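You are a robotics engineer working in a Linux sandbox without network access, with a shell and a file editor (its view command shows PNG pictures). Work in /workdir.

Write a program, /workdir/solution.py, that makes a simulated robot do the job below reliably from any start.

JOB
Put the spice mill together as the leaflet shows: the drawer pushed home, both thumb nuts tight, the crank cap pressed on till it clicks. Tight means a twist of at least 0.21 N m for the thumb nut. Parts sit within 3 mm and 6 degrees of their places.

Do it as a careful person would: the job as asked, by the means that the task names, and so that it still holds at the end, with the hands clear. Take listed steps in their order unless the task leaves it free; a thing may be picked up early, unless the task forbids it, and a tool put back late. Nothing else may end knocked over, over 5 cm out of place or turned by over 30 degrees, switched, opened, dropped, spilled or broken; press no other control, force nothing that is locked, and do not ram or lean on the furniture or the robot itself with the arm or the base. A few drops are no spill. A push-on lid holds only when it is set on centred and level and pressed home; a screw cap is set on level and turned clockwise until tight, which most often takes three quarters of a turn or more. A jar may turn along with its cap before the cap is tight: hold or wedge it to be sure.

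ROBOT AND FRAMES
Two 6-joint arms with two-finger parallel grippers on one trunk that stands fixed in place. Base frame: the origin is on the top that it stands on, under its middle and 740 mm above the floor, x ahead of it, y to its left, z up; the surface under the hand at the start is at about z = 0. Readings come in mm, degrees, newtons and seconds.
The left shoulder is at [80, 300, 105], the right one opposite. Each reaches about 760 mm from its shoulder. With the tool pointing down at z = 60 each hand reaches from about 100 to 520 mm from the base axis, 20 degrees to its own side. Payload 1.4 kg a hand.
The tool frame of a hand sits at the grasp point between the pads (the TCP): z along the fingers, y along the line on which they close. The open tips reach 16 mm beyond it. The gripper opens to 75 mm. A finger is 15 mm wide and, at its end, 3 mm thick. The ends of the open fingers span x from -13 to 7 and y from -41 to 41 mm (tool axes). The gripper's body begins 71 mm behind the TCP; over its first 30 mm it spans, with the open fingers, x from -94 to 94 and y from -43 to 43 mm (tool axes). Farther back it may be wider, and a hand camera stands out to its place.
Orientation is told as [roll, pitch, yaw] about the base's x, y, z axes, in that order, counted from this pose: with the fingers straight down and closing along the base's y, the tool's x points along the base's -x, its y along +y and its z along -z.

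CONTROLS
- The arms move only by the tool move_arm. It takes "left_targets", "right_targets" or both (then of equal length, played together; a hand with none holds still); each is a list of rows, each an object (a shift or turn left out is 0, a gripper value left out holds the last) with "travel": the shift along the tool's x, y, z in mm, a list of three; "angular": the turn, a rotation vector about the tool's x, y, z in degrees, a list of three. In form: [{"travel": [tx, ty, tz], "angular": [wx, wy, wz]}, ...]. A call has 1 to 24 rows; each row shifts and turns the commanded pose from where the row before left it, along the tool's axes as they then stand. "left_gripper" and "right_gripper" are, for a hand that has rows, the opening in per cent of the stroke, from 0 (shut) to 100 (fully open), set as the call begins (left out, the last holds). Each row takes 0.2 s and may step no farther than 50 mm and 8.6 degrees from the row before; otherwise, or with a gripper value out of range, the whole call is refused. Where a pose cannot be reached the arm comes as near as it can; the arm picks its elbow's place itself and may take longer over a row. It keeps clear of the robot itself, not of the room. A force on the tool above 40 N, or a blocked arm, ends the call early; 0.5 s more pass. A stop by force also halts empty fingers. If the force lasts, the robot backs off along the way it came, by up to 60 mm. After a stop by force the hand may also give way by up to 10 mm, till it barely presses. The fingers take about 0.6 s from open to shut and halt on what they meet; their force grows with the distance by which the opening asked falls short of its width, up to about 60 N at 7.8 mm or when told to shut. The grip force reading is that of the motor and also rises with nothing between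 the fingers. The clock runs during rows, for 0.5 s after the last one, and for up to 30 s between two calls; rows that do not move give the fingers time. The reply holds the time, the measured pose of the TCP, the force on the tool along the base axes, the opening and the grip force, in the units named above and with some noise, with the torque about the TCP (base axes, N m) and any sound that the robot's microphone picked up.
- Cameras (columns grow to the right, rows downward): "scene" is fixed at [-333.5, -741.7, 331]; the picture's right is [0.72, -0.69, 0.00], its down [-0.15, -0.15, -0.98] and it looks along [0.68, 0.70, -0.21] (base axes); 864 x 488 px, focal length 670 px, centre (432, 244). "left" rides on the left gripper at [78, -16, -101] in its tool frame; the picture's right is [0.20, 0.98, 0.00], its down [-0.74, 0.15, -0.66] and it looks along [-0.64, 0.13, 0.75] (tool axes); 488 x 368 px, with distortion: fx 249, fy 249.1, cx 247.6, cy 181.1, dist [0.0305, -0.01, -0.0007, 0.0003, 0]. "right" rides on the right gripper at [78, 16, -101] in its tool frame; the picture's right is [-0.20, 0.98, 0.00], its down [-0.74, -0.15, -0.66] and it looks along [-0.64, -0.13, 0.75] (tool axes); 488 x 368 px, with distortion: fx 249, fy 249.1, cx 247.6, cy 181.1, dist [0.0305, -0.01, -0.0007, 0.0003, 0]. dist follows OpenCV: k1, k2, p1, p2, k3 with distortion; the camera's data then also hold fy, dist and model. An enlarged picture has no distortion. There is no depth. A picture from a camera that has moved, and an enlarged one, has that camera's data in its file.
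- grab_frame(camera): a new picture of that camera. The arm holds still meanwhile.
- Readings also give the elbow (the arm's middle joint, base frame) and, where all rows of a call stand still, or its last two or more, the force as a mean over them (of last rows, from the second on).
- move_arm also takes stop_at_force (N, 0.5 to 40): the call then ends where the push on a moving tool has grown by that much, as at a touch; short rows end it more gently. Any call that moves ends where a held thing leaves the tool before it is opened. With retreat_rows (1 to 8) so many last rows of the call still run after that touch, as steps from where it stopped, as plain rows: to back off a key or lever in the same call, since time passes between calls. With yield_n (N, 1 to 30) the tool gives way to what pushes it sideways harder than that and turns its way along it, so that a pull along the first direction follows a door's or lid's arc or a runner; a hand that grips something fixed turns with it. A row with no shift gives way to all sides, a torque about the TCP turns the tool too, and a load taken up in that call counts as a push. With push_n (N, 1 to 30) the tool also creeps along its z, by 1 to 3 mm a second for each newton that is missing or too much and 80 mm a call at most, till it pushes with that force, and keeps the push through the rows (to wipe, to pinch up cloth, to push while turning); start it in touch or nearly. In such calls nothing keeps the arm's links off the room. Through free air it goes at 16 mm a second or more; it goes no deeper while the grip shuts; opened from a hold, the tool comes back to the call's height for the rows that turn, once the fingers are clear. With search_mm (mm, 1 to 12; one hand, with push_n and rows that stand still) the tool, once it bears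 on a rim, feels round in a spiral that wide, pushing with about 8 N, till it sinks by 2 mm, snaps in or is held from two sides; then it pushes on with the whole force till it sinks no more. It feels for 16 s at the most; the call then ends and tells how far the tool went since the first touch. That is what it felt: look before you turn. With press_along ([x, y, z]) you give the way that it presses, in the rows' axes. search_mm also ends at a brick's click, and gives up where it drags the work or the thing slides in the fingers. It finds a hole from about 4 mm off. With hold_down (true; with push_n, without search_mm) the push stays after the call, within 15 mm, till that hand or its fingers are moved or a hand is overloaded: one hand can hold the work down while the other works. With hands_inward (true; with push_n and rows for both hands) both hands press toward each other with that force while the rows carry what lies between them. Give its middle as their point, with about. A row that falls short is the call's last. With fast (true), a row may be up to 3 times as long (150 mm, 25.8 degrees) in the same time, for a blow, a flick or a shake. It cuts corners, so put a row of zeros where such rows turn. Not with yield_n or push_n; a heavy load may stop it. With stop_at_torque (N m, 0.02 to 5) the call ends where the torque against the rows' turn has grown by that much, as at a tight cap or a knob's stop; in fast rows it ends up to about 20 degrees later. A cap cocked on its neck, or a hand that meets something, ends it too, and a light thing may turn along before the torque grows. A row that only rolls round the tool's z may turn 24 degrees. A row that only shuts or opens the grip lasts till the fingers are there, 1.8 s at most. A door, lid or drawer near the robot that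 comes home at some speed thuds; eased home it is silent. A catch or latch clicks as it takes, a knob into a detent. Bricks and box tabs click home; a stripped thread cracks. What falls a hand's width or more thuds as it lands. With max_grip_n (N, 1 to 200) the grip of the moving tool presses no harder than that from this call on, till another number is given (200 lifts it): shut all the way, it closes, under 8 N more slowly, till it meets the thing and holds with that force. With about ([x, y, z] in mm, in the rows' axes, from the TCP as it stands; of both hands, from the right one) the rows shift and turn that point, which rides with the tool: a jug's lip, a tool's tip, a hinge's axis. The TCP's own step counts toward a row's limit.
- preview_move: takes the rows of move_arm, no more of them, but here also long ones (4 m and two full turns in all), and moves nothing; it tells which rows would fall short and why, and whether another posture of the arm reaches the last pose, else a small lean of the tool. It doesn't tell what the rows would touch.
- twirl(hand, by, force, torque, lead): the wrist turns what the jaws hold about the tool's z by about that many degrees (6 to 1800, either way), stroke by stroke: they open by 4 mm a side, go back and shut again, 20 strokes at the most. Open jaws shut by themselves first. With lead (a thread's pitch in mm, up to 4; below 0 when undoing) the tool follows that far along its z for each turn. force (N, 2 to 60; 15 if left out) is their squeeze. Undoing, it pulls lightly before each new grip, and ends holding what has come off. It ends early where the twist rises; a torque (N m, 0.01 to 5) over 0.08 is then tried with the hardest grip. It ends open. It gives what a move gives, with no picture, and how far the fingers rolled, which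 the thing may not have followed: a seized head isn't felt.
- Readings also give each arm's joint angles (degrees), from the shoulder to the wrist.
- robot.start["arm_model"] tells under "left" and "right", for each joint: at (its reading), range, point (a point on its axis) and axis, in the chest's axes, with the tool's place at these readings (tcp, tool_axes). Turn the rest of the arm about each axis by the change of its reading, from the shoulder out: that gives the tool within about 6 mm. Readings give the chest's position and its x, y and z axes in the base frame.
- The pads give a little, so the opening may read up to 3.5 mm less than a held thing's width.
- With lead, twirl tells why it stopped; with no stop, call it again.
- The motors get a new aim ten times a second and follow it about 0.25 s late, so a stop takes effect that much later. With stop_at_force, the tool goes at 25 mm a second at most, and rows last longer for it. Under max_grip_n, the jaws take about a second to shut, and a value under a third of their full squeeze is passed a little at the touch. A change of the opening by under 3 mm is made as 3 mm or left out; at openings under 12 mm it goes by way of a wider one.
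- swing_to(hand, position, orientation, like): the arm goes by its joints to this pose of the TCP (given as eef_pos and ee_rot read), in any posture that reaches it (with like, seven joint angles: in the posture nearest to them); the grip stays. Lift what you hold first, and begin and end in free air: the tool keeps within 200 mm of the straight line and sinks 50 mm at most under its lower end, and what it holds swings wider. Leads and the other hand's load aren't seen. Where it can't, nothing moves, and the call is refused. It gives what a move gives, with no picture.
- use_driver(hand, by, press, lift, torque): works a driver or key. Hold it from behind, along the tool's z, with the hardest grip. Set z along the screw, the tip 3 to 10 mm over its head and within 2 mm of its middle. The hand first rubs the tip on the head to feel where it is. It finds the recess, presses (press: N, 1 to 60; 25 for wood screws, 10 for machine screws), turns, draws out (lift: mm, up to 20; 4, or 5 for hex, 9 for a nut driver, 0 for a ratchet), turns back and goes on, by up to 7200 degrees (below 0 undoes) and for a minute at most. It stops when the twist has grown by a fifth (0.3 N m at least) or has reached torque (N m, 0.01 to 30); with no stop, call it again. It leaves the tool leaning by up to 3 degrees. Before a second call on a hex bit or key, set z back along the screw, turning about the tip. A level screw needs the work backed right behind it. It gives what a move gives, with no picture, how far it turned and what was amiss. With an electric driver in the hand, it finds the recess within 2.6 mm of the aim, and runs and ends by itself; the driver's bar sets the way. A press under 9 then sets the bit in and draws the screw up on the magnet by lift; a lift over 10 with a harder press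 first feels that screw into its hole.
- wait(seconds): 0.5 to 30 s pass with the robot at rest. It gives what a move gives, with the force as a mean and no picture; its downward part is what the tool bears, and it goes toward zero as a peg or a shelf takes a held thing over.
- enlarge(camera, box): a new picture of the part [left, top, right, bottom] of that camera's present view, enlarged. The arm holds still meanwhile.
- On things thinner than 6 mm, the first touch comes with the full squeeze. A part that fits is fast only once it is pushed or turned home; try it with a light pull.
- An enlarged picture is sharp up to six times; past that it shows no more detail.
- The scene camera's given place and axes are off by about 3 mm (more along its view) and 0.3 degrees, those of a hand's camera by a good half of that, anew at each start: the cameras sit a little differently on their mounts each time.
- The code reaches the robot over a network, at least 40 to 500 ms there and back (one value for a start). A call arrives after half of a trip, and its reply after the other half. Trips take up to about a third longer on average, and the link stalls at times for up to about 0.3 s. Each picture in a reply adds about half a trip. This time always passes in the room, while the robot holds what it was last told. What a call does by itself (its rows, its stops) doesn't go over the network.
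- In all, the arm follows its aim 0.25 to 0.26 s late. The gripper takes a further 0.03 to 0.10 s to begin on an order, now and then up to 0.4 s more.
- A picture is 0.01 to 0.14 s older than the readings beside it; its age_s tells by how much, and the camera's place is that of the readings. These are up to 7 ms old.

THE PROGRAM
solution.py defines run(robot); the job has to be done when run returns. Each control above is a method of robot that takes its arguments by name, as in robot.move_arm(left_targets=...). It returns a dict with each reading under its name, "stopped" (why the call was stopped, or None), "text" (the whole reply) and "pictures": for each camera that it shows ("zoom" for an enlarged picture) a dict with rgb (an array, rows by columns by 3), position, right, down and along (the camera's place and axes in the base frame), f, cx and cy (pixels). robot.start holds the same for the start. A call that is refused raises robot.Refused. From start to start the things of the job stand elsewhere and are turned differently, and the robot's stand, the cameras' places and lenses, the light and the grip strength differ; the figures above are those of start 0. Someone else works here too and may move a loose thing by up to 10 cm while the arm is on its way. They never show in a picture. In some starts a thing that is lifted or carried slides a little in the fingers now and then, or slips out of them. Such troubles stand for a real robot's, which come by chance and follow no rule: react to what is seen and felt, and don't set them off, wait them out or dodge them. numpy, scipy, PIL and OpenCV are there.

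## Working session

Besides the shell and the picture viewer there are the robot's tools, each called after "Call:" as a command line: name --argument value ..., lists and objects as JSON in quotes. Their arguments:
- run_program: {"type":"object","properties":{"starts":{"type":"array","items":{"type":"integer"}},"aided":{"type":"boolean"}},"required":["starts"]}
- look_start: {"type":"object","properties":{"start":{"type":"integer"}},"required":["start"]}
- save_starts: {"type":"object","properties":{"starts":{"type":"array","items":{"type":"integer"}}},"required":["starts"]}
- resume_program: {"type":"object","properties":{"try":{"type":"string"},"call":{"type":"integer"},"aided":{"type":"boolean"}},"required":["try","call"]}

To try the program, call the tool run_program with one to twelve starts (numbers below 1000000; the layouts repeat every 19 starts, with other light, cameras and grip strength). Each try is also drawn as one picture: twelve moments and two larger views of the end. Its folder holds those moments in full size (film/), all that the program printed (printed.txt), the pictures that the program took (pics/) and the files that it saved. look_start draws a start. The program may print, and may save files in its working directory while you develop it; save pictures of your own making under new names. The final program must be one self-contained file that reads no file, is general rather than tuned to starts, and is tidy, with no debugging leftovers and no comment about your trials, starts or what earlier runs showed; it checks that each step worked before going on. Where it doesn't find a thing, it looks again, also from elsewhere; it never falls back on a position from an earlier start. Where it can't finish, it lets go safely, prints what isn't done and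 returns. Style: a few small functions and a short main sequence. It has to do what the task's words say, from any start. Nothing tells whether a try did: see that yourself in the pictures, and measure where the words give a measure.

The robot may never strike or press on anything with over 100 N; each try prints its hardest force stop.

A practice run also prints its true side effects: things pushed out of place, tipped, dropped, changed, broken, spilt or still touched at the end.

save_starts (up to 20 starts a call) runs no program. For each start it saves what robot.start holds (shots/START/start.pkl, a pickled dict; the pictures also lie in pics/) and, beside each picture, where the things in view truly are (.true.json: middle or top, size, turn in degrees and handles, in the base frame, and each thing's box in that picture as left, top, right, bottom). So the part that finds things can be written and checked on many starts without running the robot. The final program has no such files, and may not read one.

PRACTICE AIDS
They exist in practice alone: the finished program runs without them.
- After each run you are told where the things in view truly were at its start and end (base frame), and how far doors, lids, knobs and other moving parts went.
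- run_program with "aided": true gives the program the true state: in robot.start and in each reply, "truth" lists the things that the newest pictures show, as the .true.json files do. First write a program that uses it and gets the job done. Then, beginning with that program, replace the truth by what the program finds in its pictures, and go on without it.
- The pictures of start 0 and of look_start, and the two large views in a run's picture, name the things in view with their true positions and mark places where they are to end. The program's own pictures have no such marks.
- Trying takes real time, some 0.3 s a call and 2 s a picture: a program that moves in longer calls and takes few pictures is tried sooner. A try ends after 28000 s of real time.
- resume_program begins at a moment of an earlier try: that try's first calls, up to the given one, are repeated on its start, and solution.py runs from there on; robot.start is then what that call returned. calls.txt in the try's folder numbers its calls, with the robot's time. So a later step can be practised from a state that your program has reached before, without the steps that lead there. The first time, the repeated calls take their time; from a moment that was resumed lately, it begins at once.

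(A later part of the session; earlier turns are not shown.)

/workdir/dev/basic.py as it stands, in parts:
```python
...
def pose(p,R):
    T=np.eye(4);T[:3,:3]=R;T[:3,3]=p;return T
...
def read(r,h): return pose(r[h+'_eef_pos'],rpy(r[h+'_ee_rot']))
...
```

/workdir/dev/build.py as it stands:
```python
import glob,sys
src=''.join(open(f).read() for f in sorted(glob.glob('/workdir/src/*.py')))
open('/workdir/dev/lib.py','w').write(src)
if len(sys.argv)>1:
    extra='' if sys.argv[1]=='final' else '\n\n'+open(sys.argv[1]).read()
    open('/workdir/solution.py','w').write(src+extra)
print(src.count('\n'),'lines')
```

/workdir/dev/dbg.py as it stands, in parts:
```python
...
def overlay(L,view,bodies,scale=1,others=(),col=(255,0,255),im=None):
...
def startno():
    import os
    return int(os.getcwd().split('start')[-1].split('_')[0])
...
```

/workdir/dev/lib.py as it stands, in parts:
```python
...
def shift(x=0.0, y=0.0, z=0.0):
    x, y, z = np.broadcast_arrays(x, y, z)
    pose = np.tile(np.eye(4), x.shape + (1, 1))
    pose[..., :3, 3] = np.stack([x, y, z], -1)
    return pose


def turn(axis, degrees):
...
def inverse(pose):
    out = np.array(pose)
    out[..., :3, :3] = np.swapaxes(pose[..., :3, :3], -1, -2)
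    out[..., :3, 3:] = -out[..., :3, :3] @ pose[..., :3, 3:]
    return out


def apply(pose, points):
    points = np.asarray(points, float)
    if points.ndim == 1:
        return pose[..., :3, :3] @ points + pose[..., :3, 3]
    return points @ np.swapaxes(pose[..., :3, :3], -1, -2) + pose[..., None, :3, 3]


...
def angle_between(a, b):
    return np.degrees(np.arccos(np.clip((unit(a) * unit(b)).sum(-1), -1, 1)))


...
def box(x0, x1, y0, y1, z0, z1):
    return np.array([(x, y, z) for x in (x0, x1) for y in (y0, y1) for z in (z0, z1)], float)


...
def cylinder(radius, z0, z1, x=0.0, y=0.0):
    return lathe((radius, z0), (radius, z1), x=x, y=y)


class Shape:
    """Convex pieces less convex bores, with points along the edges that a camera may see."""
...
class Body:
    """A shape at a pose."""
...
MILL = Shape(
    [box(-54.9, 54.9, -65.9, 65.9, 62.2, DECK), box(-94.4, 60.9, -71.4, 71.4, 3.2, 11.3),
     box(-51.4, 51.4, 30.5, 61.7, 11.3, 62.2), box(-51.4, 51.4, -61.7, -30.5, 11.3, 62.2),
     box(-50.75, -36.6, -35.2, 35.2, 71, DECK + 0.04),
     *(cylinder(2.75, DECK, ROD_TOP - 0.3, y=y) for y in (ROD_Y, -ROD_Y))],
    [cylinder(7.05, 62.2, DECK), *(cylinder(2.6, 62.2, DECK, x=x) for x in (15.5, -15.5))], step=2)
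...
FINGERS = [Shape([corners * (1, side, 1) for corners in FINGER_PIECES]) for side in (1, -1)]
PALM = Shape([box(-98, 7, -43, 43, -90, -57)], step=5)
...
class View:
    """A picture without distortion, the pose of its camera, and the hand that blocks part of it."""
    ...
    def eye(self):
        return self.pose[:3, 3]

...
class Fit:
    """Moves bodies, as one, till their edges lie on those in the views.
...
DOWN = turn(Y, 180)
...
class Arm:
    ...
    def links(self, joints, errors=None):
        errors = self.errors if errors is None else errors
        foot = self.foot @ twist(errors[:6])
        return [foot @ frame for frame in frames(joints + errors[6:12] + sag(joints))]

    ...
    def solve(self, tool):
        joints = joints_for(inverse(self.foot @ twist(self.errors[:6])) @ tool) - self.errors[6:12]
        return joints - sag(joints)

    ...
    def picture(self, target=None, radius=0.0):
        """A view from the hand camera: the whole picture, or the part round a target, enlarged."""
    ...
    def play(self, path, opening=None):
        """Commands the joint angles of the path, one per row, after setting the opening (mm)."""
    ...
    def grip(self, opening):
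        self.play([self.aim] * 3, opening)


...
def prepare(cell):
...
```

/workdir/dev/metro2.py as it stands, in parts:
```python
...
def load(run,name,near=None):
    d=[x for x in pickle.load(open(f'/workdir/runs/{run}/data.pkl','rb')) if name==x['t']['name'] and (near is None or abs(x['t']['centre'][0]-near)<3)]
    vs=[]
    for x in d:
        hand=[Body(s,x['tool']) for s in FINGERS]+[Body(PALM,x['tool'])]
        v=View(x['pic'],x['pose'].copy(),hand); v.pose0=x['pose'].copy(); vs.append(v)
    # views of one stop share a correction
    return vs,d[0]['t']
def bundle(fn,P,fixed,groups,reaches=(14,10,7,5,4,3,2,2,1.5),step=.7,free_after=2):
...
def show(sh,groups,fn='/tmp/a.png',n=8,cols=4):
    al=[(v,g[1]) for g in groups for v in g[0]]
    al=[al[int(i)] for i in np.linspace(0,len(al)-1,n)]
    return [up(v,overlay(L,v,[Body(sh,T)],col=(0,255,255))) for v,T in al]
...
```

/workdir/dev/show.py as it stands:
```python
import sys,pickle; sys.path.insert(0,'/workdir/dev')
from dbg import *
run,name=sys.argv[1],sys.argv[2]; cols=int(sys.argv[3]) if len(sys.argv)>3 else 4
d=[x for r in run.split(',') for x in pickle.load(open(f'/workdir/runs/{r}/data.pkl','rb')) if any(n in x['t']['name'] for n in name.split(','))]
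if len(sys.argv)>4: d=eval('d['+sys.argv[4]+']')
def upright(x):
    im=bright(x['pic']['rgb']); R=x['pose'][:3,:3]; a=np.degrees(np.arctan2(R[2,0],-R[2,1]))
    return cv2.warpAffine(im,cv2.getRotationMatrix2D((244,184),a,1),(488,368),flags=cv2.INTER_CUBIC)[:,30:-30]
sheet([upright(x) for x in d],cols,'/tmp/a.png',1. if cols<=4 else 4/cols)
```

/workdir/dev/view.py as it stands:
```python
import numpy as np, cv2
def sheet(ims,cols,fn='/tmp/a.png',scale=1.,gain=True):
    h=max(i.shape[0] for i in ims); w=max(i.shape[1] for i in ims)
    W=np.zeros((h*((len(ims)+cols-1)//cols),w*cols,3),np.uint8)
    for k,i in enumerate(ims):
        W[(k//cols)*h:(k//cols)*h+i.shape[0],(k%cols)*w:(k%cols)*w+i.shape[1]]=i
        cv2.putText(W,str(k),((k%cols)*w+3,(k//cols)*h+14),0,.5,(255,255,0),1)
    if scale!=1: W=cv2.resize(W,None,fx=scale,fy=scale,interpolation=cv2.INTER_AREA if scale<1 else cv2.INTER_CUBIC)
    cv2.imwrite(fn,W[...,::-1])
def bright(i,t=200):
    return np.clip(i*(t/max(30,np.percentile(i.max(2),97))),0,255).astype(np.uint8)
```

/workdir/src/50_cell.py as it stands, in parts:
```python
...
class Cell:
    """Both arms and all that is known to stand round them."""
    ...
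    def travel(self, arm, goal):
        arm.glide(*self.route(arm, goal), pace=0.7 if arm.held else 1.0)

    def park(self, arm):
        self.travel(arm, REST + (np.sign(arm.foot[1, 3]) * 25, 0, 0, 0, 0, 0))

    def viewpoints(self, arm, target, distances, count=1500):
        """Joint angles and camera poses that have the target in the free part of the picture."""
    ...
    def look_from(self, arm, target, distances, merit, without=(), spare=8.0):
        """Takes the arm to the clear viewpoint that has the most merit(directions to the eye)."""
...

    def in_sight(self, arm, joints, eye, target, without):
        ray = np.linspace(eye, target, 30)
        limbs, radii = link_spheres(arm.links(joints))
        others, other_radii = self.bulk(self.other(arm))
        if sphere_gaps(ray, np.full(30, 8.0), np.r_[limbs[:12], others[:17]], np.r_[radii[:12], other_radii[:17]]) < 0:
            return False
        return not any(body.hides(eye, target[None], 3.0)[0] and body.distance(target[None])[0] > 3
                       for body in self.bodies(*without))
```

View /tmp/a.png

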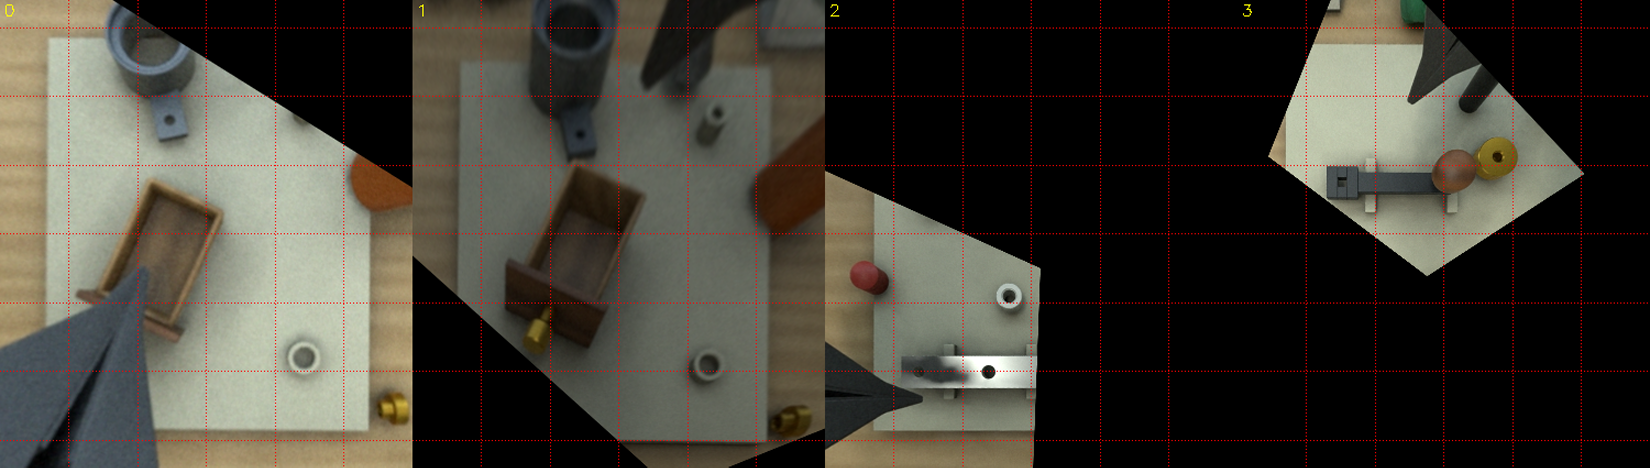

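```bash
cd /workdir; cat > /tmp/m.py <<'E'
import sys; sys.path.insert(0,'/workdir/dev')
from metro2 import *
ims=[]
vs,t=load('012_start15','cream burr board'); T=shift(*t['centre'][:2])@turn(Z,t['yaw']+90)
vs+=load('012_start15','burr shaft')[0][::3]+load('012_start15','spice drawer')[0]
fn=lambda p:([box(-145,145,-120,120,p['z'],12),cylinder(p['r'],12,p['h'],x=p['x'],y=p['y']),cylinder(p['r2'],12,p['h2'],x=p['x2'],y=p['y2'])],[cylinder(p['b'],12.1,p['h'],x=p['x'],y=p['y']),cylinder(p['b2'],12.1,p['h2'],x=p['x2'],y=p['y2'])])
G=[[vs,T]]; P,sh=bundle(fn,dict(z=4,r=12,h=20,x=-90,y=-70,r2=8,h2=28,x2=88,y2=-80,b=7.5,b2=4.5),[],G,reaches=(5,4,3,2,2,1.5,1.5),step=1.5); ims+=show(sh,G,n=5)
vs=load('012_start4','bridge bar')[0]+load('012_start4','mill crank')[0]; T=shift(373,-290)
fn=lambda p:([box(-145,145,-120,120,4,12)]+[box(p[x]-p['l'],p[x]+p['l'],p[y]-p['w'],p[y]+p['w'],12,20) for x,y in(('x0','y0'),('x0','y1'),('x1','y2'),('x1','y3'))],[])
G=[[vs,T]]; P,sh=bundle(fn,dict(l=20,w=4,x0=-100,x1=35,y0=60,y1=0,y2=54,y3=-6),[],G,reaches=(5,4,3,2,2,1.5,1.5),step=1.5); ims+=show(sh,G,n=5)
vs,t=load('012_start15','spice drawer')
fn=lambda p:([box(-p['w'],p['w'],0,p['l'],p['z0'],p['h']),box(-p['W'],p['W'],-p['t'],0,p['z1'],p['H']),(cylinder(p['r0'],p['t'],p['k0'],y=p['zk'])@turn(X,90)[:3,:3].T),(cylinder(p['r1'],p['k0'],p['k1'],y=p['zk'])@turn(X,90)[:3,:3].T)],[box(-p['wi'],p['wi'],p['y0'],p['y1'],p['zi'],p['h'])])
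P=dict(w=28.5,l=87,z0=0,h=35.5,W=35.6,t=5.5,z1=0.01,H=45.5,r0=4.7,k0=21,r1=8.7,k1=35.3,zk=26,wi=24.2,y0=4.2,y1=83,zi=3.5); sh=Shape(*fn(P))
G=[[vs,shift(*t['centre'])@turn(Z,t['yaw'])@shift(*-sh.middle)]]; P,sh=bundle(fn,P,['z0'],G,reaches=(5,4,3,2,2,1.5,1.5),step=1.); ims+=show(sh,G,n=5)
sheet(ims,5,'/tmp/a.png',.75)
E
time python3 /tmp/m.py; python3 - <<'E'
import pickle,sys
sys.path.insert(0,'/workdir/dev')
from view import *
d=pickle.load(open('/workdir/runs/004_start3/data.pkl','rb'))
import cv2,glob
print(glob.glob('/workdir/runs/012_start4/*'))
print(open('/workdir/runs/012_start4/calls.txt').read()[5000:6500])
E
```

```text
z=4.23(±0.14) r=11.56(±0.13) h=20.29(±0.20) x=-89.85(±0.21) y=-69.68(±0.20) r2=7.11(±0.24) h2=27.45(±0.29) x2=88.02(±0.33) y2=-78.79(±0.27) b=7.45(±0.13) b2=5.48(±0.25) | med res 0.26 view corr [0.27 0.4  0.22 0.12 0.08 0.08]
l=19.79 w=3.76 x0=-99.83(±0.15) x1=35.06(±0.21) y0=60.22(±0.22) y1=0.20(±0.25) y2=55.02(±0.16) y3=-4.80(±0.20) | med res 0.27 view corr [0.31 0.6  0.31 0.09 0.17 0.1 ]
w=28.00 l=85.05(±0.30) h=34.84(±0.18) W=35.62 t=5.44 z1=-0.54(±0.24) H=44.94(±0.24) r0=4.68(±0.12) k0=21.80(±0.14) r1=8.68 k1=35.11(±0.18) zk=25.44(±0.23) wi=24.24 y0=4.20 y1=83.30(±0.28) zi=2.80(±0.32) | med res 0.47 view corr [0.28 0.33 0.3  0.09 0.06 0.05]
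['/workdir/runs/012_start4/film', '/workdir/runs/012_start4/calls.txt', '/workdir/runs/012_start4/solution.py', '/workdir/runs/012_start4/data.pkl', '/workdir/runs/012_start4/printed.txt', '/workdir/runs/012_start4/truth.pkl', '/workdir/runs/012_start4/pics', '/workdir/runs/012_start4/film.png']

real	0m10.614s
user	0m13.132s
sys	0m0.400s
```

View /tmp/a.png

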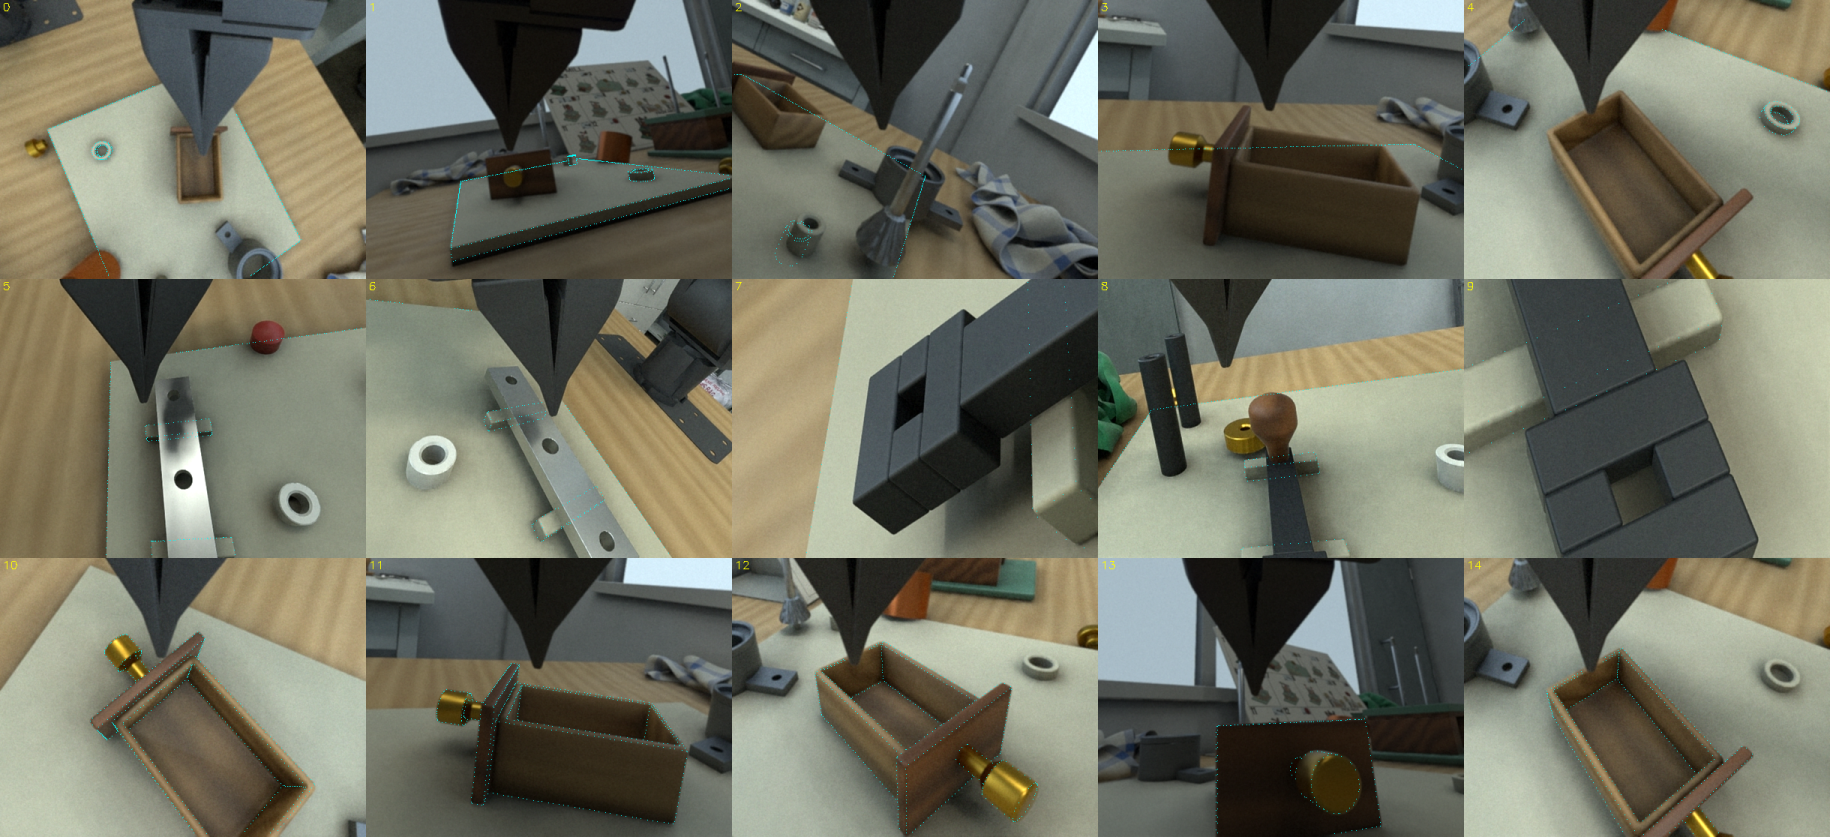

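```bash
cd /workdir
cat runs/008_start14/solution.py | head -40; python3 - <<'E'
import pickle,sys
sys.path.insert(0,'/workdir/dev')
from view import *
d=pickle.load(open('/workdir/runs/008_start14/data.pkl','rb'))
print(len(d),type(d[0]), d[0].keys() if isinstance(d[0],dict) else [type(x) for x in d[0]])
E
```

```text
import sys
sys.path.insert(0,'/workdir/dev')
from basic import *
np.set_printoptions(precision=2,suppress=True,linewidth=160)
def run(robot):
    A={h:Arm(robot,h) for h in SIDE}
    def swing(h,T):
        r=robot.swing_to(hand=h,position=T[:3,3].tolist(),orientation=Rot.from_matrix(T[:3,:3]@DOWN).as_euler('xyz',degrees=True).tolist())
        A[h].cmd=T; A[h].last=r; return r
    P=np.array([330,-250,300.])
    swing('left',lookpose('left',P+[-40,0,30],tilt(-75,62),400,-.35))
    data=[]
    for roll,t,g in ((0,50,100),(-90,50,100),(90,50,100),(0,50,0)):
        T=pose(P,tilt(0,t)@rz(np.radians(roll)))
        swing('right',T); r=A['right'].play([T]*4,right_gripper=g)
        z=A['left'].zoom((T@[-10,0,-70,1])[:3],2.2)
        data.append((r,z['pictures']['zoom'],robot.grab_frame(camera='right')['pictures']['right'],A['right'].zoom(P,3,(247,170))['pictures']['zoom']))
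    pickle.dump(data,open('data.pkl','wb'))
4 <class 'tuple'> [<class 'dict'>, <class 'dict'>, <class 'dict'>, <class 'dict'>]
```

```bash
cd /workdir; cat > dev/t3.py <<'E'
def run(robot):
    import sys,time,types,pickle; sys.path.insert(0,'/workdir/dev')
    cell=Cell(robot); prepare(cell); A,B=cell.arms; data=[]
    for roll,tilt,gap in ((0,60,30),(-85,70,30),(85,70,60)):
        T=shift(300,-120,330)@turn(Z,25)@turn(Y,-tilt)@DOWN@turn(Z,roll)
        cell.park(A); cell.travel(B,B.solve(T)); B.grip(gap); T=B.tool; c=apply(T,(-25,0,-60))
        for d in ((0,1,0),(0,-1,0),(1,0,0),(-1,0,0),(0,0,1)):
            w=T[:3,:3]@np.array(d,float)
            j,cams=cell.viewpoints(A,c,(230,330),20000); a=angle_between(cams[:,:3,3]-c,w)
            if a.min()>28: continue
            try: cell.look_from(A,c,(230,330),lambda way:-angle_between(way,w)/5)
            except Trouble as e: print(e); continue
            v=A.picture(c,95)
            data.append(dict(pic=dict(rgb=v.rgb,f=v.focal[0],fy=v.focal[1],cx=v.centre[0]+.5,cy=v.centre[1]+.5),pose=inverse(T)@v.pose,gap=B.gap))
    pickle.dump(data,open('data.pkl','wb')); print(len(data))
E
python3 - <<'E'
s=open('/workdir/src/50_cell.py').read()
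print(s[s.index('    def in_sight'):])
E
sed -i 's/^    cell=Cell(robot); prepare(cell); A,B/    Cell.in_sight=lambda *a:True\n    cell=Cell(robot); prepare(cell); A,B/' dev/t3.py; python3 dev/build.py dev/t3.py
```

```text
    def in_sight(self, arm, joints, eye, target, without):
        ray = np.linspace(eye, target, 30)
        limbs, radii = link_spheres(arm.links(joints))
        others, other_radii = self.bulk(self.other(arm))
        if sphere_gaps(ray, np.full(30, 8.0), np.r_[limbs[:12], others[:17]], np.r_[radii[:12], other_radii[:17]]) < 0:
            return False
        return not any(body.hides(eye, target[None], 3.0)[0] and body.distance(target[None])[0] > 3
                       for body in self.bodies(*without))

779 lines
```

Call:
run_program --starts '[14]'

```text
start 14: the program ran to its end; ended at 96 s after 58 calls; force stops 0; side effects: none; picture: runs/013_start14/film.png
truly, at the start (base frame, mm): spice drawer middle [293.0, 292.0, 35.0], turned -112.0 degrees; burr shaft middle [426.0, 198.0, 78.0], turned -76.0 degrees; ring burr middle [454.0, 366.0, 31.0], turned -85.0 degrees; copper hopper middle [347.0, 142.0, 32.0], turned -116.0 degrees; black pillar middle [468.0, -364.0, 48.0], turned -92.0 degrees; black pillar middle [466.0, -424.0, 48.0], turned -92.0 degrees; bridge bar middle [270.0, -306.0, 24.0], turned -92.0 degrees; white spacer middle [365.0, -386.0, 19.0], turned 132.0 degrees; red grind ring middle [168.0, -406.0, 5.0], turned 165.0 degrees; mill crank middle [405.0, -302.0, 41.0], turned -92.0 degrees; thumb nut middle [436.0, -225.0, 19.0], turned -60.0 degrees; thumb nut middle [481.0, -327.0, 19.0], turned 107.0 degrees; red crank cap middle [490.0, -257.0, 21.0], turned 100.0 degrees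; cream burr board middle [377.0, 276.0, 14.0], turned -90.0 degrees; cream parts board middle [369.0, -340.0, 13.0], turned -92.0 degrees; mill body middle [371.0, -40.0, 87.0], turned -90.0 degrees
truly, at the end (base frame, mm): spice drawer middle [293.0, 292.0, 35.0], turned -112.0 degrees; brass bush middle [200.0, 162.0, 9.0], turned 55.0 degrees; burr shaft middle [426.0, 198.0, 78.0], turned -76.0 degrees; ring burr middle [454.0, 366.0, 31.0], turned -85.0 degrees; copper hopper middle [347.0, 142.0, 32.0], turned -116.0 degrees; black pillar middle [468.0, -364.0, 48.0], turned -92.0 degrees; black pillar middle [466.0, -424.0, 48.0], turned -92.0 degrees; bridge bar middle [270.0, -306.0, 24.0], turned -92.0 degrees; white spacer middle [365.0, -386.0, 19.0], turned 132.0 degrees; red grind ring middle [168.0, -406.0, 5.0], turned 165.0 degrees; mill crank middle [405.0, -302.0, 41.0], turned -92.0 degrees; thumb nut middle [436.0, -225.0, 19.0], turned -60.0 degrees; thumb nut middle [481.0, -327.0, 19.0], turned 107.0 degrees; red crank cap middle [490.0, -257.0, 21.0], turned 100.0 degrees; mill body middle [371.0, -40.0, 87.0], turned -90.0 degrees; cream parts board middle [369.0, -340.0, 13.0], turned -92.0 degrees
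3
```

```bash
cd /workdir; cat > /tmp/m.py <<'E'
import sys; sys.path.insert(0,'/workdir/dev')
from metro2 import *
d=pickle.load(open('/workdir/runs/013_start14/data.pkl','rb')); ims=[]
for x in d:
    v=View(x['pic'],x['pose']); v.rgb=(255*(v.rgb/255.)**.55).astype(np.uint8)
    B=[Body(s,shift(y=k*x['gap']/2)) for s,k in zip(FINGERS,(1,-1))]+[Body(PALM,np.eye(4))]
    print(v.eye,x['gap']); ims.append(overlay(L,v,B,col=(255,0,0),scale=1.3))
sheet(ims,3,'/tmp/a.png',1)
E
python3 /tmp/m.py
```

```text
[-31.5  323.55 -99.55] 30.0
[-268.38  -19.03  -48.52] 30.0
[298.59  68.9  -63.29] 60.1
```

View /tmp/a.png

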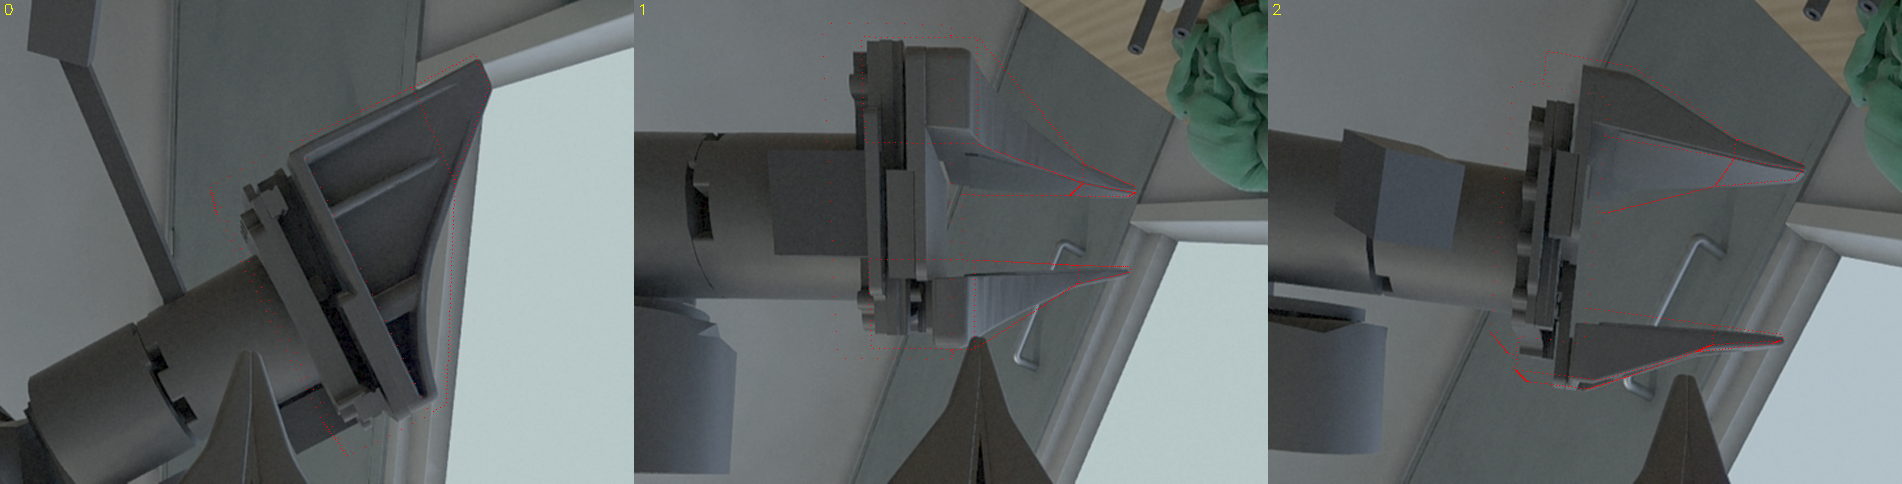

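```bash
cd /workdir; cat > dev/t4.py <<'E'
def run(robot):
    import sys,time,types,pickle; sys.path.insert(0,'/workdir/dev')
    import dbg
    cell=Cell(robot); prepare(cell); arm=cell.arms[dbg.startno()%2]; s=np.sign(arm.foot[1,3])
    T0=cell.mill.pose@shift(-10,0,215)@turn(Z,-s*35)@turn(Y,-48)@DOWN
    cell.unseen.pose=None; cell.travel(arm,arm.solve(T0)); arm.grip(60)
    D=np.array([.3,.55,.6,.6,.4,.35]); sg=np.array([1,1,-1,1,1,1])
    def alt(a): return np.array([x*(-1)**i for i,x in enumerate(a)]+[0])
    pats={'old':np.outer([1,1,-.8,-.8,.64,.64,-.5,-.5,.38,.38,-.27,-.27,.17,-.1,0],sg),
      'fast':np.outer(alt(np.linspace(2.4,.6,14)),D*sg),
      'slow':np.outer(np.r_[np.repeat(alt(np.linspace(1.7,.6,10))[:-1],2),0],D*sg),
      'fast22':np.outer(alt(np.linspace(3,.5,22)),D*sg)}
    rng=np.random.default_rng(1); log=[]
    def seen():
        v=arm.picture(apply(cell.mill.pose,(0,0,130)),75); b=Body(MILL,cell.mill.pose)
        f=Fit([v],[b],b.middle,[2]*3+[.5]*3,(5,3,2,1.5,1,1)); return inverse(f.motion)@arm.tool
    for k in range(7):
        for n,p in pats.items():
            T=shift(*rng.normal(size=3)*1.5)@T0; q=arm.solve(T)
            arm.play(list(q+p)); e=arm.motors-q; t=arm.links(arm.motors)[-1][:3,3]
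            c=seen()[:3,3]; log.append((n,e,t-T[:3,3],c-t))
    for n in pats:
        x=[l for l in log if l[0]==n]
        print(n,'joint mean',np.mean([l[1] for l in x],0),'sd',np.std([l[1] for l in x],0),'tcp',np.mean([l[2] for l in x],0),np.std([l[2] for l in x],0),'cam-motor sd',np.std([l[3] for l in x],0))
    # small steps of single joints
    q=arm.solve(T0)
    for j in (0,1,2,3):
        arm.play(list(q+pats['slow'])); out=[]
        for a in np.r_[np.arange(.6,2.1,.2),np.arange(-.6+2,-1.2,-.4)]:
            arm.play([q+np.eye(6)[j]*a*D[j]]); out.append((round(a*D[j],2),round((arm.motors-q)[j],2)))
        print(j,' '.join(f'{a}:{b}' for a,b in out))
    for lead in (0,.7,1,0,.7,1):
        arm.play(list(q+pats['slow'])); t0=seen()[:3,3]; q0=arm.motors
        path=np.array([arm.solve(shift(z=-z)@T0) for z in np.linspace(2,10,5)]); sv=np.tanh((path[-1]-q)/.1)
        arm.play(list(path+lead*D*sv)); print('down10 lead',lead,seen()[:3,3]-t0,'joints',arm.motors-q0-(path[-1]-q),'of',path[-1]-q)
E
python3 dev/build.py dev/t4.py
```

```text
779 lines
```

Call:
run_program --starts '[4,5]'

```text
start 4: the program ran to its end; ended at 300 s after 189 calls; force stops 0; side effects: none; picture: runs/014_start4/film.png
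truly, at the start (base frame, mm): spice drawer middle [243.0, 359.0, 35.0], turned -159.0 degrees; brass bush middle [209.0, 224.0, 9.0], turned -64.0 degrees; burr shaft middle [499.0, 265.0, 78.0], turned -157.0 degrees; ring burr middle [480.0, 366.0, 31.0], turned -146.0 degrees; copper hopper middle [493.0, 197.0, 36.0], turned 156.0 degrees; black pillar middle [473.0, -310.0, 48.0], turned -90.0 degrees; black pillar middle [473.0, -370.0, 48.0], turned -90.0 degrees; bridge bar middle [273.0, -260.0, 24.0], turned -90.0 degrees; white spacer middle [326.0, -274.0, 19.0], turned 159.0 degrees; red grind ring middle [196.0, -417.0, 5.0], turned -156.0 degrees; mill crank middle [408.0, -250.0, 41.0], turned -90.0 degrees; thumb nut middle [495.0, -419.0, 13.0], turned -170.0 degrees; thumb nut middle [427.0, -325.0, 19.0], turned -168.0 degrees; red crank cap middle [341.0, -172.0, 21.0], turned -168.0 degrees; cream burr board middle [372.0, 311.0, 14.0], turned -92.0 degrees; cream parts board middle [373.0, -290.0, 13.0], turned -90.0 degrees
truly, at the end (base frame, mm): spice drawer middle [243.0, 359.0, 35.0], turned -159.0 degrees; brass bush middle [209.0, 224.0, 9.0], turned -64.0 degrees; ring burr middle [480.0, 366.0, 31.0], turned -146.0 degrees; black pillar middle [473.0, -310.0, 48.0], turned -90.0 degrees; black pillar middle [473.0, -370.0, 48.0], turned -90.0 degrees; bridge bar middle [273.0, -260.0, 24.0], turned -90.0 degrees; white spacer middle [326.0, -274.0, 19.0], turned 159.0 degrees; red grind ring middle [196.0, -417.0, 5.0], turned -156.0 degrees; mill crank middle [408.0, -250.0, 41.0], turned -90.0 degrees; thumb nut middle [495.0, -419.0, 13.0], turned -170.0 degrees; thumb nut middle [427.0, -325.0, 19.0], turned -168.0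 degrees; red crank cap middle [341.0, -172.0, 21.0], turned -168.0 degrees; mill body middle [371.0, 10.0, 87.0], turned -90.0 degrees; mill leaflet middle [646.0, 0.0, 133.0], turned -90.0 degrees; cream parts board middle [373.0, -290.0, 13.0], turned -90.0 degrees; cream burr board middle [372.0, 311.0, 14.0], turned -92.0 degrees
old joint mean [-0.04  0.12  0.34 -0.27 -0.01 -0.02] sd [0.1  0.1  0.15 0.21 0.12 0.09] tcp [-0.02 -0.33 -2.5 ] [0.68 0.63 0.61] cam-motor sd [1.09 1.05 0.36]
fast joint mean [-0.01  0.19  0.25 -0.31  0.06  0.05] sd [0.1  0.09 0.1  0.21 0.13 0.09] tcp [ 0.58 -0.46 -2.26] [0.61 0.89 0.61] cam-motor sd [1.06 1.47 0.14]
slow joint mean [-0.02  0.13  0.24 -0.29  0.02  0.01] sd [0.05 0.08 0.12 0.12 0.09 0.09] tcp [ 0.38 -0.43 -1.83] [0.29 0.5  0.69] cam-motor sd [1.12 1.05 0.58]
fast22 joint mean [-0.01  0.1   0.43 -0.36 -0.02 -0.02] sd [0.13 0.05 0.07 0.08 0.12 0.09] tcp [ 0.12 -0.23 -2.71] [0.6  0.47 0.52] cam-motor sd [1.29 1.22 0.55]
0 0.18:0.04 0.24:0.07 0.3:0.08 0.36:0.09 0.42:0.09 0.48:0.1 0.54:0.09 0.6:0.1 0.42:0.04 0.3:0.15 0.18:0.09 0.06:-0.15 -0.06:-0.16 -0.18:-0.18 -0.3:-0.22
1 0.33:-0.09 0.44:-0.08 0.55:0.14 0.66:0.13 0.77:0.21 0.88:0.22 0.99:0.39 1.1:0.39 0.77:0.39 0.55:0.39 0.33:0.4 0.11:0.36 -0.11:0.36 -0.33:-0.01 -0.55:-0.02
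2 0.36:0.54 0.48:0.57 0.6:0.87 0.72:0.97 0.84:1.02 0.96:0.99 1.08:1.02 1.2:1.05 0.84:1.03 0.6:1.08 0.36:1.01 0.12:0.97 -0.12:0.86 -0.36:0.84 -0.6:0.49
3 0.36:-0.25 0.48:-0.25 0.6:-0.25 0.72:0.08 0.84:0.08 0.96:0.08 1.08:0.08 1.2:0.35 0.84:0.32 0.6:0.38 0.36:0.35 0.12:-0.12 -0.12:-0.09 -0.36:-0.48 -0.6:-0.52
down10 lead 0 [  0.31   1.47 -10.27] joints [ 0.03  0.2  -0.32  0.33  0.06  0.  ] of [-0.02 -0.31  2.61 -2.3   0.01  0.01]
down10 lead 0.7 [  2.15   0.57 -10.37] joints [ 0.04  0.14 -0.1   0.16 -0.05 -0.01] of [-0.02 -0.31  2.61 -2.3   0.01  0.01]
down10 lead 1 [ 0.71 -1.23 -8.58] joints [-0.17 -0.1   0.19 -0.17  0.16  0.04] of [-0.02 -0.31  2.61 -2.3   0.01  0.01]
down10 lead 0 [ 1.73  0.24 -7.61] joints [ 0.03  0.36 -0.9   0.74 -0.04 -0.  ] of [-0.02 -0.31  2.61 -2.3   0.01  0.01]
down10 lead 0.7 [ 0.63 -1.85 -9.74] joints [-0.2   0.14  0.07 -0.1   0.09  0.01] of [-0.02 -0.31  2.61 -2.3   0.01  0.01]
down10 lead 1 [ 1.95  0.19 -7.65] joints [ 0.05 -0.05 -0.29  0.13 -0.05  0.01] of [-0.02 -0.31  2.61 -2.3   0.01  0.01]

start 5: the program ran to its end; ended at 323 s after 188 calls; force stops 0; side effects: none; picture: runs/014_start5/film.png
truly, at the start (base frame, mm): spice drawer middle [328.0, 474.0, 35.0], turned 111.0 degrees; brass bush middle [229.0, 304.0, 21.0], turned -174.0 degrees; burr shaft middle [434.0, 283.0, 66.0], turned 95.0 degrees; ring burr middle [507.0, 445.0, 31.0], turned -115.0 degrees; copper hopper middle [373.0, 350.0, 36.0], turned -90.0 degrees; black pillar middle [473.0, -210.0, 48.0], turned -90.0 degrees; black pillar middle [473.0, -270.0, 48.0], turned -90.0 degrees; white spacer middle [511.0, -261.0, 19.0], turned -178.0 degrees; red grind ring middle [175.0, -165.0, 5.0], turned 48.0 degrees; mill crank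 middle [408.0, -150.0, 41.0], turned -90.0 degrees; thumb nut middle [467.0, -87.0, 19.0], turned -99.0 degrees; thumb nut middle [461.0, -148.0, 19.0], turned -137.0 degrees; red crank cap middle [368.0, -106.0, 21.0], turned 84.0 degrees; cream parts board middle [373.0, -190.0, 13.0], turned -90.0 degrees; cream burr board middle [373.0, 410.0, 14.0], turned -90.0 degrees; mill body middle [371.0, 110.0, 87.0], turned -90.0 degrees
truly, at the end (base frame, mm): spice drawer middle [328.0, 474.0, 35.0], turned 111.0 degrees; brass bush middle [229.0, 304.0, 21.0], turned -174.0 degrees; burr shaft middle [434.0, 283.0, 66.0], turned 95.0 degrees; ring burr middle [507.0, 445.0, 31.0], turned -115.0 degrees; copper hopper middle [373.0, 350.0, 36.0], turned -90.0 degrees; black pillar middle [473.0, -210.0, 48.0], turned -90.0 degrees; black pillar middle [473.0, -270.0, 48.0], turned -90.0 degrees; bridge bar middle [273.0, -160.0, 24.0], turned -90.0 degrees; white spacer middle [511.0, -261.0, 19.0], turned -178.0 degrees; mill crank middle [408.0, -150.0, 41.0], turned -90.0 degrees; thumb nut middle [467.0, -87.0, 19.0], turned -99.0 degrees; thumb nut middle [461.0, -148.0, 19.0], turned -137.0 degrees; red crank cap middle [368.0, -106.0, 21.0], turned 84.0 degrees; mill body middle [371.0, 110.0, 87.0], turned -90.0 degrees; mill leaflet middle [643.0, 110.0, 133.0], turned -90.0 degrees; cream burr board middle [373.0, 410.0, 14.0], turned -90.0 degrees
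old joint mean [-0.01  0.02  0.27 -0.08  0.02  0.07] sd [0.05 0.22 0.31 0.13 0.09 0.07] tcp [-0.1  -0.3  -1.82] [0.37 0.77 1.4 ] cam-motor sd [0.67 0.15 0.14]
fast joint mean [-0.02  0.05  0.16  0.03 -0.01  0.01] sd [0.09 0.2  0.28 0.22 0.11 0.09] tcp [-0.04 -0.42 -1.57] [0.67 0.51 0.79] cam-motor sd [0.61 0.24 0.17]
slow joint mean [-0.02  0.07  0.06  0.03  0.07  0.07] sd [0.05 0.12 0.34 0.28 0.14 0.09] tcp [-0.03 -0.12 -1.15] [0.55 0.45 1.38] cam-motor sd [0.66 0.33 0.13]
fast22 joint mean [-0.   -0.17  0.24  0.01 -0.03 -0.01] sd [0.04 0.13 0.13 0.15 0.03 0.06] tcp [-0.43 -0.84 -0.17] [0.45 0.3  1.23] cam-motor sd [0.55 0.24 0.24]
0 0.18:-0.0 0.24:0.02 0.3:0.03 0.36:0.11 0.42:0.13 0.48:0.21 0.54:0.31 0.6:0.33 0.42:0.3 0.3:0.19 0.18:0.13 0.06:0.08 -0.06:0.06 -0.18:0.02 -0.3:-0.06
1 0.33:-0.57 0.44:-0.57 0.55:-0.57 0.66:-0.4 0.77:-0.43 0.88:-0.37 0.99:-0.18 1.1:-0.09 0.77:-0.09 0.55:-0.12 0.33:0.02 0.11:-0.06 -0.11:-0.2 -0.33:-0.16 -0.55:-0.06
2 0.36:0.63 0.48:0.58 0.6:1.15 0.72:1.11 0.84:1.11 0.96:1.37 1.08:1.5 1.2:1.52 0.84:1.36 0.6:1.38 0.36:1.32 0.12:0.8 -0.12:0.79 -0.36:0.39 -0.6:0.26
3 0.36:-0.04 0.48:-0.11 0.6:-0.15 0.72:-0.13 0.84:-0.02 0.96:-0.0 1.08:-0.06 1.2:0.13 0.84:0.61 0.6:0.49 0.36:-0.08 0.12:0.06 -0.12:-0.55 -0.36:-0.56 -0.6:-0.42
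down10 lead 0 [ -1.14   0.29 -11.84] joints [ 0.03  0.53 -0.74  0.83  0.13  0.07] of [ 0.02 -0.7   3.36 -2.66 -0.02 -0.02]
down10 lead 0.7 [  4.14   2.07 -12.41] joints [-0.17  0.51 -0.34 -0.1   0.17  0.03] of [ 0.02 -0.7   3.36 -2.66 -0.02 -0.02]
down10 lead 1 [  0.55   0.88 -12.1 ] joints [ 0.02  0.32 -0.11 -0.07 -0.08 -0.05] of [ 0.02 -0.7   3.36 -2.66 -0.02 -0.02]
down10 lead 0 [  0.52   0.47 -11.17] joints [-0.06  0.6  -0.93  0.74  0.1   0.05] of [ 0.02 -0.7   3.36 -2.66 -0.02 -0.02]
down10 lead 0.7 [  1.5    1.82 -14.29] joints [ 0.11  0.5  -0.07 -0.21 -0.05 -0.07] of [ 0.02 -0.7   3.36 -2.66 -0.02 -0.02]
down10 lead 1 [  0.92   1.04 -14.54] joints [ 0.08  0.19  0.48 -0.44 -0.03 -0.05] of [ 0.02 -0.7   3.36 -2.66 -0.02 -0.02]
```

```bash
cd /workdir; cat > dev/t4.py <<'E'
def run(robot):
    import sys,time,types,pickle; sys.path.insert(0,'/workdir/dev')
    import dbg
    cell=Cell(robot); prepare(cell); arm=cell.arms[dbg.startno()%2]; s=np.sign(arm.foot[1,3])
    T0=cell.mill.pose@shift(-10,0,215)@turn(Z,-s*35)@turn(Y,-48)@DOWN
    cell.unseen.pose=None; cell.travel(arm,arm.solve(T0)); arm.grip(60)
    q=arm.solve(T0); log=[]; n=arm.name
    for j in range(6):
        for a in np.r_[np.arange(0,1.6,.25),np.arange(1.25,-1.6,-.25),np.arange(-1.25,.1,.25)]:
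            arm.play([q+np.eye(6)[j]*a]); r=arm.reply
            g=robot.enlarge(camera=n,box=[100,20,380,230]); p=g['pictures']['zoom']
            log.append(dict(j=j,a=a,aim=arm.aim,r={k:v for k,v in r.items() if k!='pictures'},g={k:v for k,v in g.items() if k!='pictures'},pic=p))
    pickle.dump((log,n,arm.errors,arm.given_mount,cell.mill.pose),open('data.pkl','wb'))
E
python3 dev/build.py dev/t4.py
```

```text
779 lines
```

Call:
run_program --starts '[4,5]'

```text
start 4: the program ran to its end; ended at 205 s after 345 calls; force stops 0; side effects: none; picture: runs/015_start4/film.png
truly, at the start (base frame, mm): spice drawer middle [243.0, 359.0, 35.0], turned -159.0 degrees; brass bush middle [209.0, 224.0, 9.0], turned -64.0 degrees; burr shaft middle [499.0, 265.0, 78.0], turned -157.0 degrees; ring burr middle [480.0, 366.0, 31.0], turned -146.0 degrees; copper hopper middle [493.0, 197.0, 36.0], turned 156.0 degrees; black pillar middle [473.0, -310.0, 48.0], turned -90.0 degrees; black pillar middle [473.0, -370.0, 48.0], turned -90.0 degrees; bridge bar middle [273.0, -260.0, 24.0], turned -90.0 degrees; white spacer middle [326.0, -274.0, 19.0], turned 159.0 degrees; red grind ring middle [196.0, -417.0, 5.0], turned -156.0 degrees; mill crank middle [408.0, -250.0, 41.0], turned -90.0 degrees; thumb nut middle [495.0, -419.0, 13.0], turned -170.0 degrees; thumb nut middle [427.0, -325.0, 19.0], turned -168.0 degrees; red crank cap middle [341.0, -172.0, 21.0], turned -168.0 degrees; cream burr board middle [372.0, 311.0, 14.0], turned -92.0 degrees; cream parts board middle [373.0, -290.0, 13.0], turned -90.0 degrees
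truly, at the end (base frame, mm): spice drawer middle [243.0, 359.0, 35.0], turned -159.0 degrees; brass bush middle [209.0, 224.0, 9.0], turned -64.0 degrees; ring burr middle [480.0, 366.0, 31.0], turned -146.0 degrees; black pillar middle [473.0, -310.0, 48.0], turned -90.0 degrees; black pillar middle [473.0, -370.0, 48.0], turned -90.0 degrees; bridge bar middle [273.0, -260.0, 24.0], turned -90.0 degrees; white spacer middle [326.0, -274.0, 19.0], turned 159.0 degrees; red grind ring middle [196.0, -417.0, 5.0], turned -156.0 degrees; mill crank middle [408.0, -250.0, 41.0], turned -90.0 degrees; thumb nut middle [495.0, -419.0, 13.0], turned -170.0 degrees; thumb nut middle [427.0, -325.0, 19.0], turned -168.0 degrees; red crank cap middle [341.0, -172.0, 21.0], turned -168.0 degrees; mill body middle [371.0, 10.0, 87.0], turned -90.0 degrees; mill leaflet middle [646.0, 0.0, 133.0], turned -90.0 degrees; cream parts board middle [373.0, -290.0, 13.0], turned -90.0 degrees; cream burr board middle [372.0, 311.0, 14.0], turned -92.0 degrees

start 5: the program ran to its end; ended at 246 s after 344 calls; force stops 0; side effects: none; picture: runs/015_start5/film.png
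truly, at the start (base frame, mm): spice drawer middle [328.0, 474.0, 35.0], turned 111.0 degrees; brass bush middle [229.0, 304.0, 21.0], turned -174.0 degrees; burr shaft middle [434.0, 283.0, 66.0], turned 95.0 degrees; ring burr middle [507.0, 445.0, 31.0], turned -115.0 degrees; copper hopper middle [373.0, 350.0, 36.0], turned -90.0 degrees; black pillar middle [473.0, -210.0, 48.0], turned -90.0 degrees; black pillar middle [473.0, -270.0, 48.0], turned -90.0 degrees; white spacer middle [511.0, -261.0, 19.0], turned -178.0 degrees; red grind ring middle [175.0, -165.0, 5.0], turned 48.0 degrees; mill crank middle [408.0, -150.0, 41.0], turned -90.0 degrees; thumb nut middle [467.0, -87.0, 19.0], turned -99.0 degrees; thumb nut middle [461.0, -148.0, 19.0], turned -137.0 degrees; red crank cap middle [368.0, -106.0, 21.0], turned 84.0 degrees; cream parts board middle [373.0, -190.0, 13.0], turned -90.0 degrees; cream burr board middle [373.0, 410.0, 14.0], turned -90.0 degrees; mill body middle [371.0, 110.0, 87.0], turned -90.0 degrees
truly, at the end (base frame, mm): spice drawer middle [328.0, 474.0, 35.0], turned 111.0 degrees; brass bush middle [229.0, 304.0, 21.0], turned -174.0 degrees; burr shaft middle [434.0, 283.0, 66.0], turned 95.0 degrees; ring burr middle [507.0, 445.0, 31.0], turned -115.0 degrees; copper hopper middle [373.0, 350.0, 36.0], turned -90.0 degrees; black pillar middle [473.0, -210.0, 48.0], turned -90.0 degrees; black pillar middle [473.0, -270.0, 48.0], turned -90.0 degrees; bridge bar middle [273.0, -160.0, 24.0], turned -90.0 degrees; white spacer middle [511.0, -261.0, 19.0], turned -178.0 degrees; mill crank middle [408.0, -150.0, 41.0], turned -90.0 degrees; thumb nut middle [467.0, -87.0, 19.0], turned -99.0 degrees; thumb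 nut middle [461.0, -148.0, 19.0], turned -137.0 degrees; red crank cap middle [368.0, -106.0, 21.0], turned 84.0 degrees; mill body middle [371.0, 110.0, 87.0], turned -90.0 degrees; mill leaflet middle [643.0, 110.0, 133.0], turned -90.0 degrees; cream burr board middle [373.0, 410.0, 14.0], turned -90.0 degrees
```

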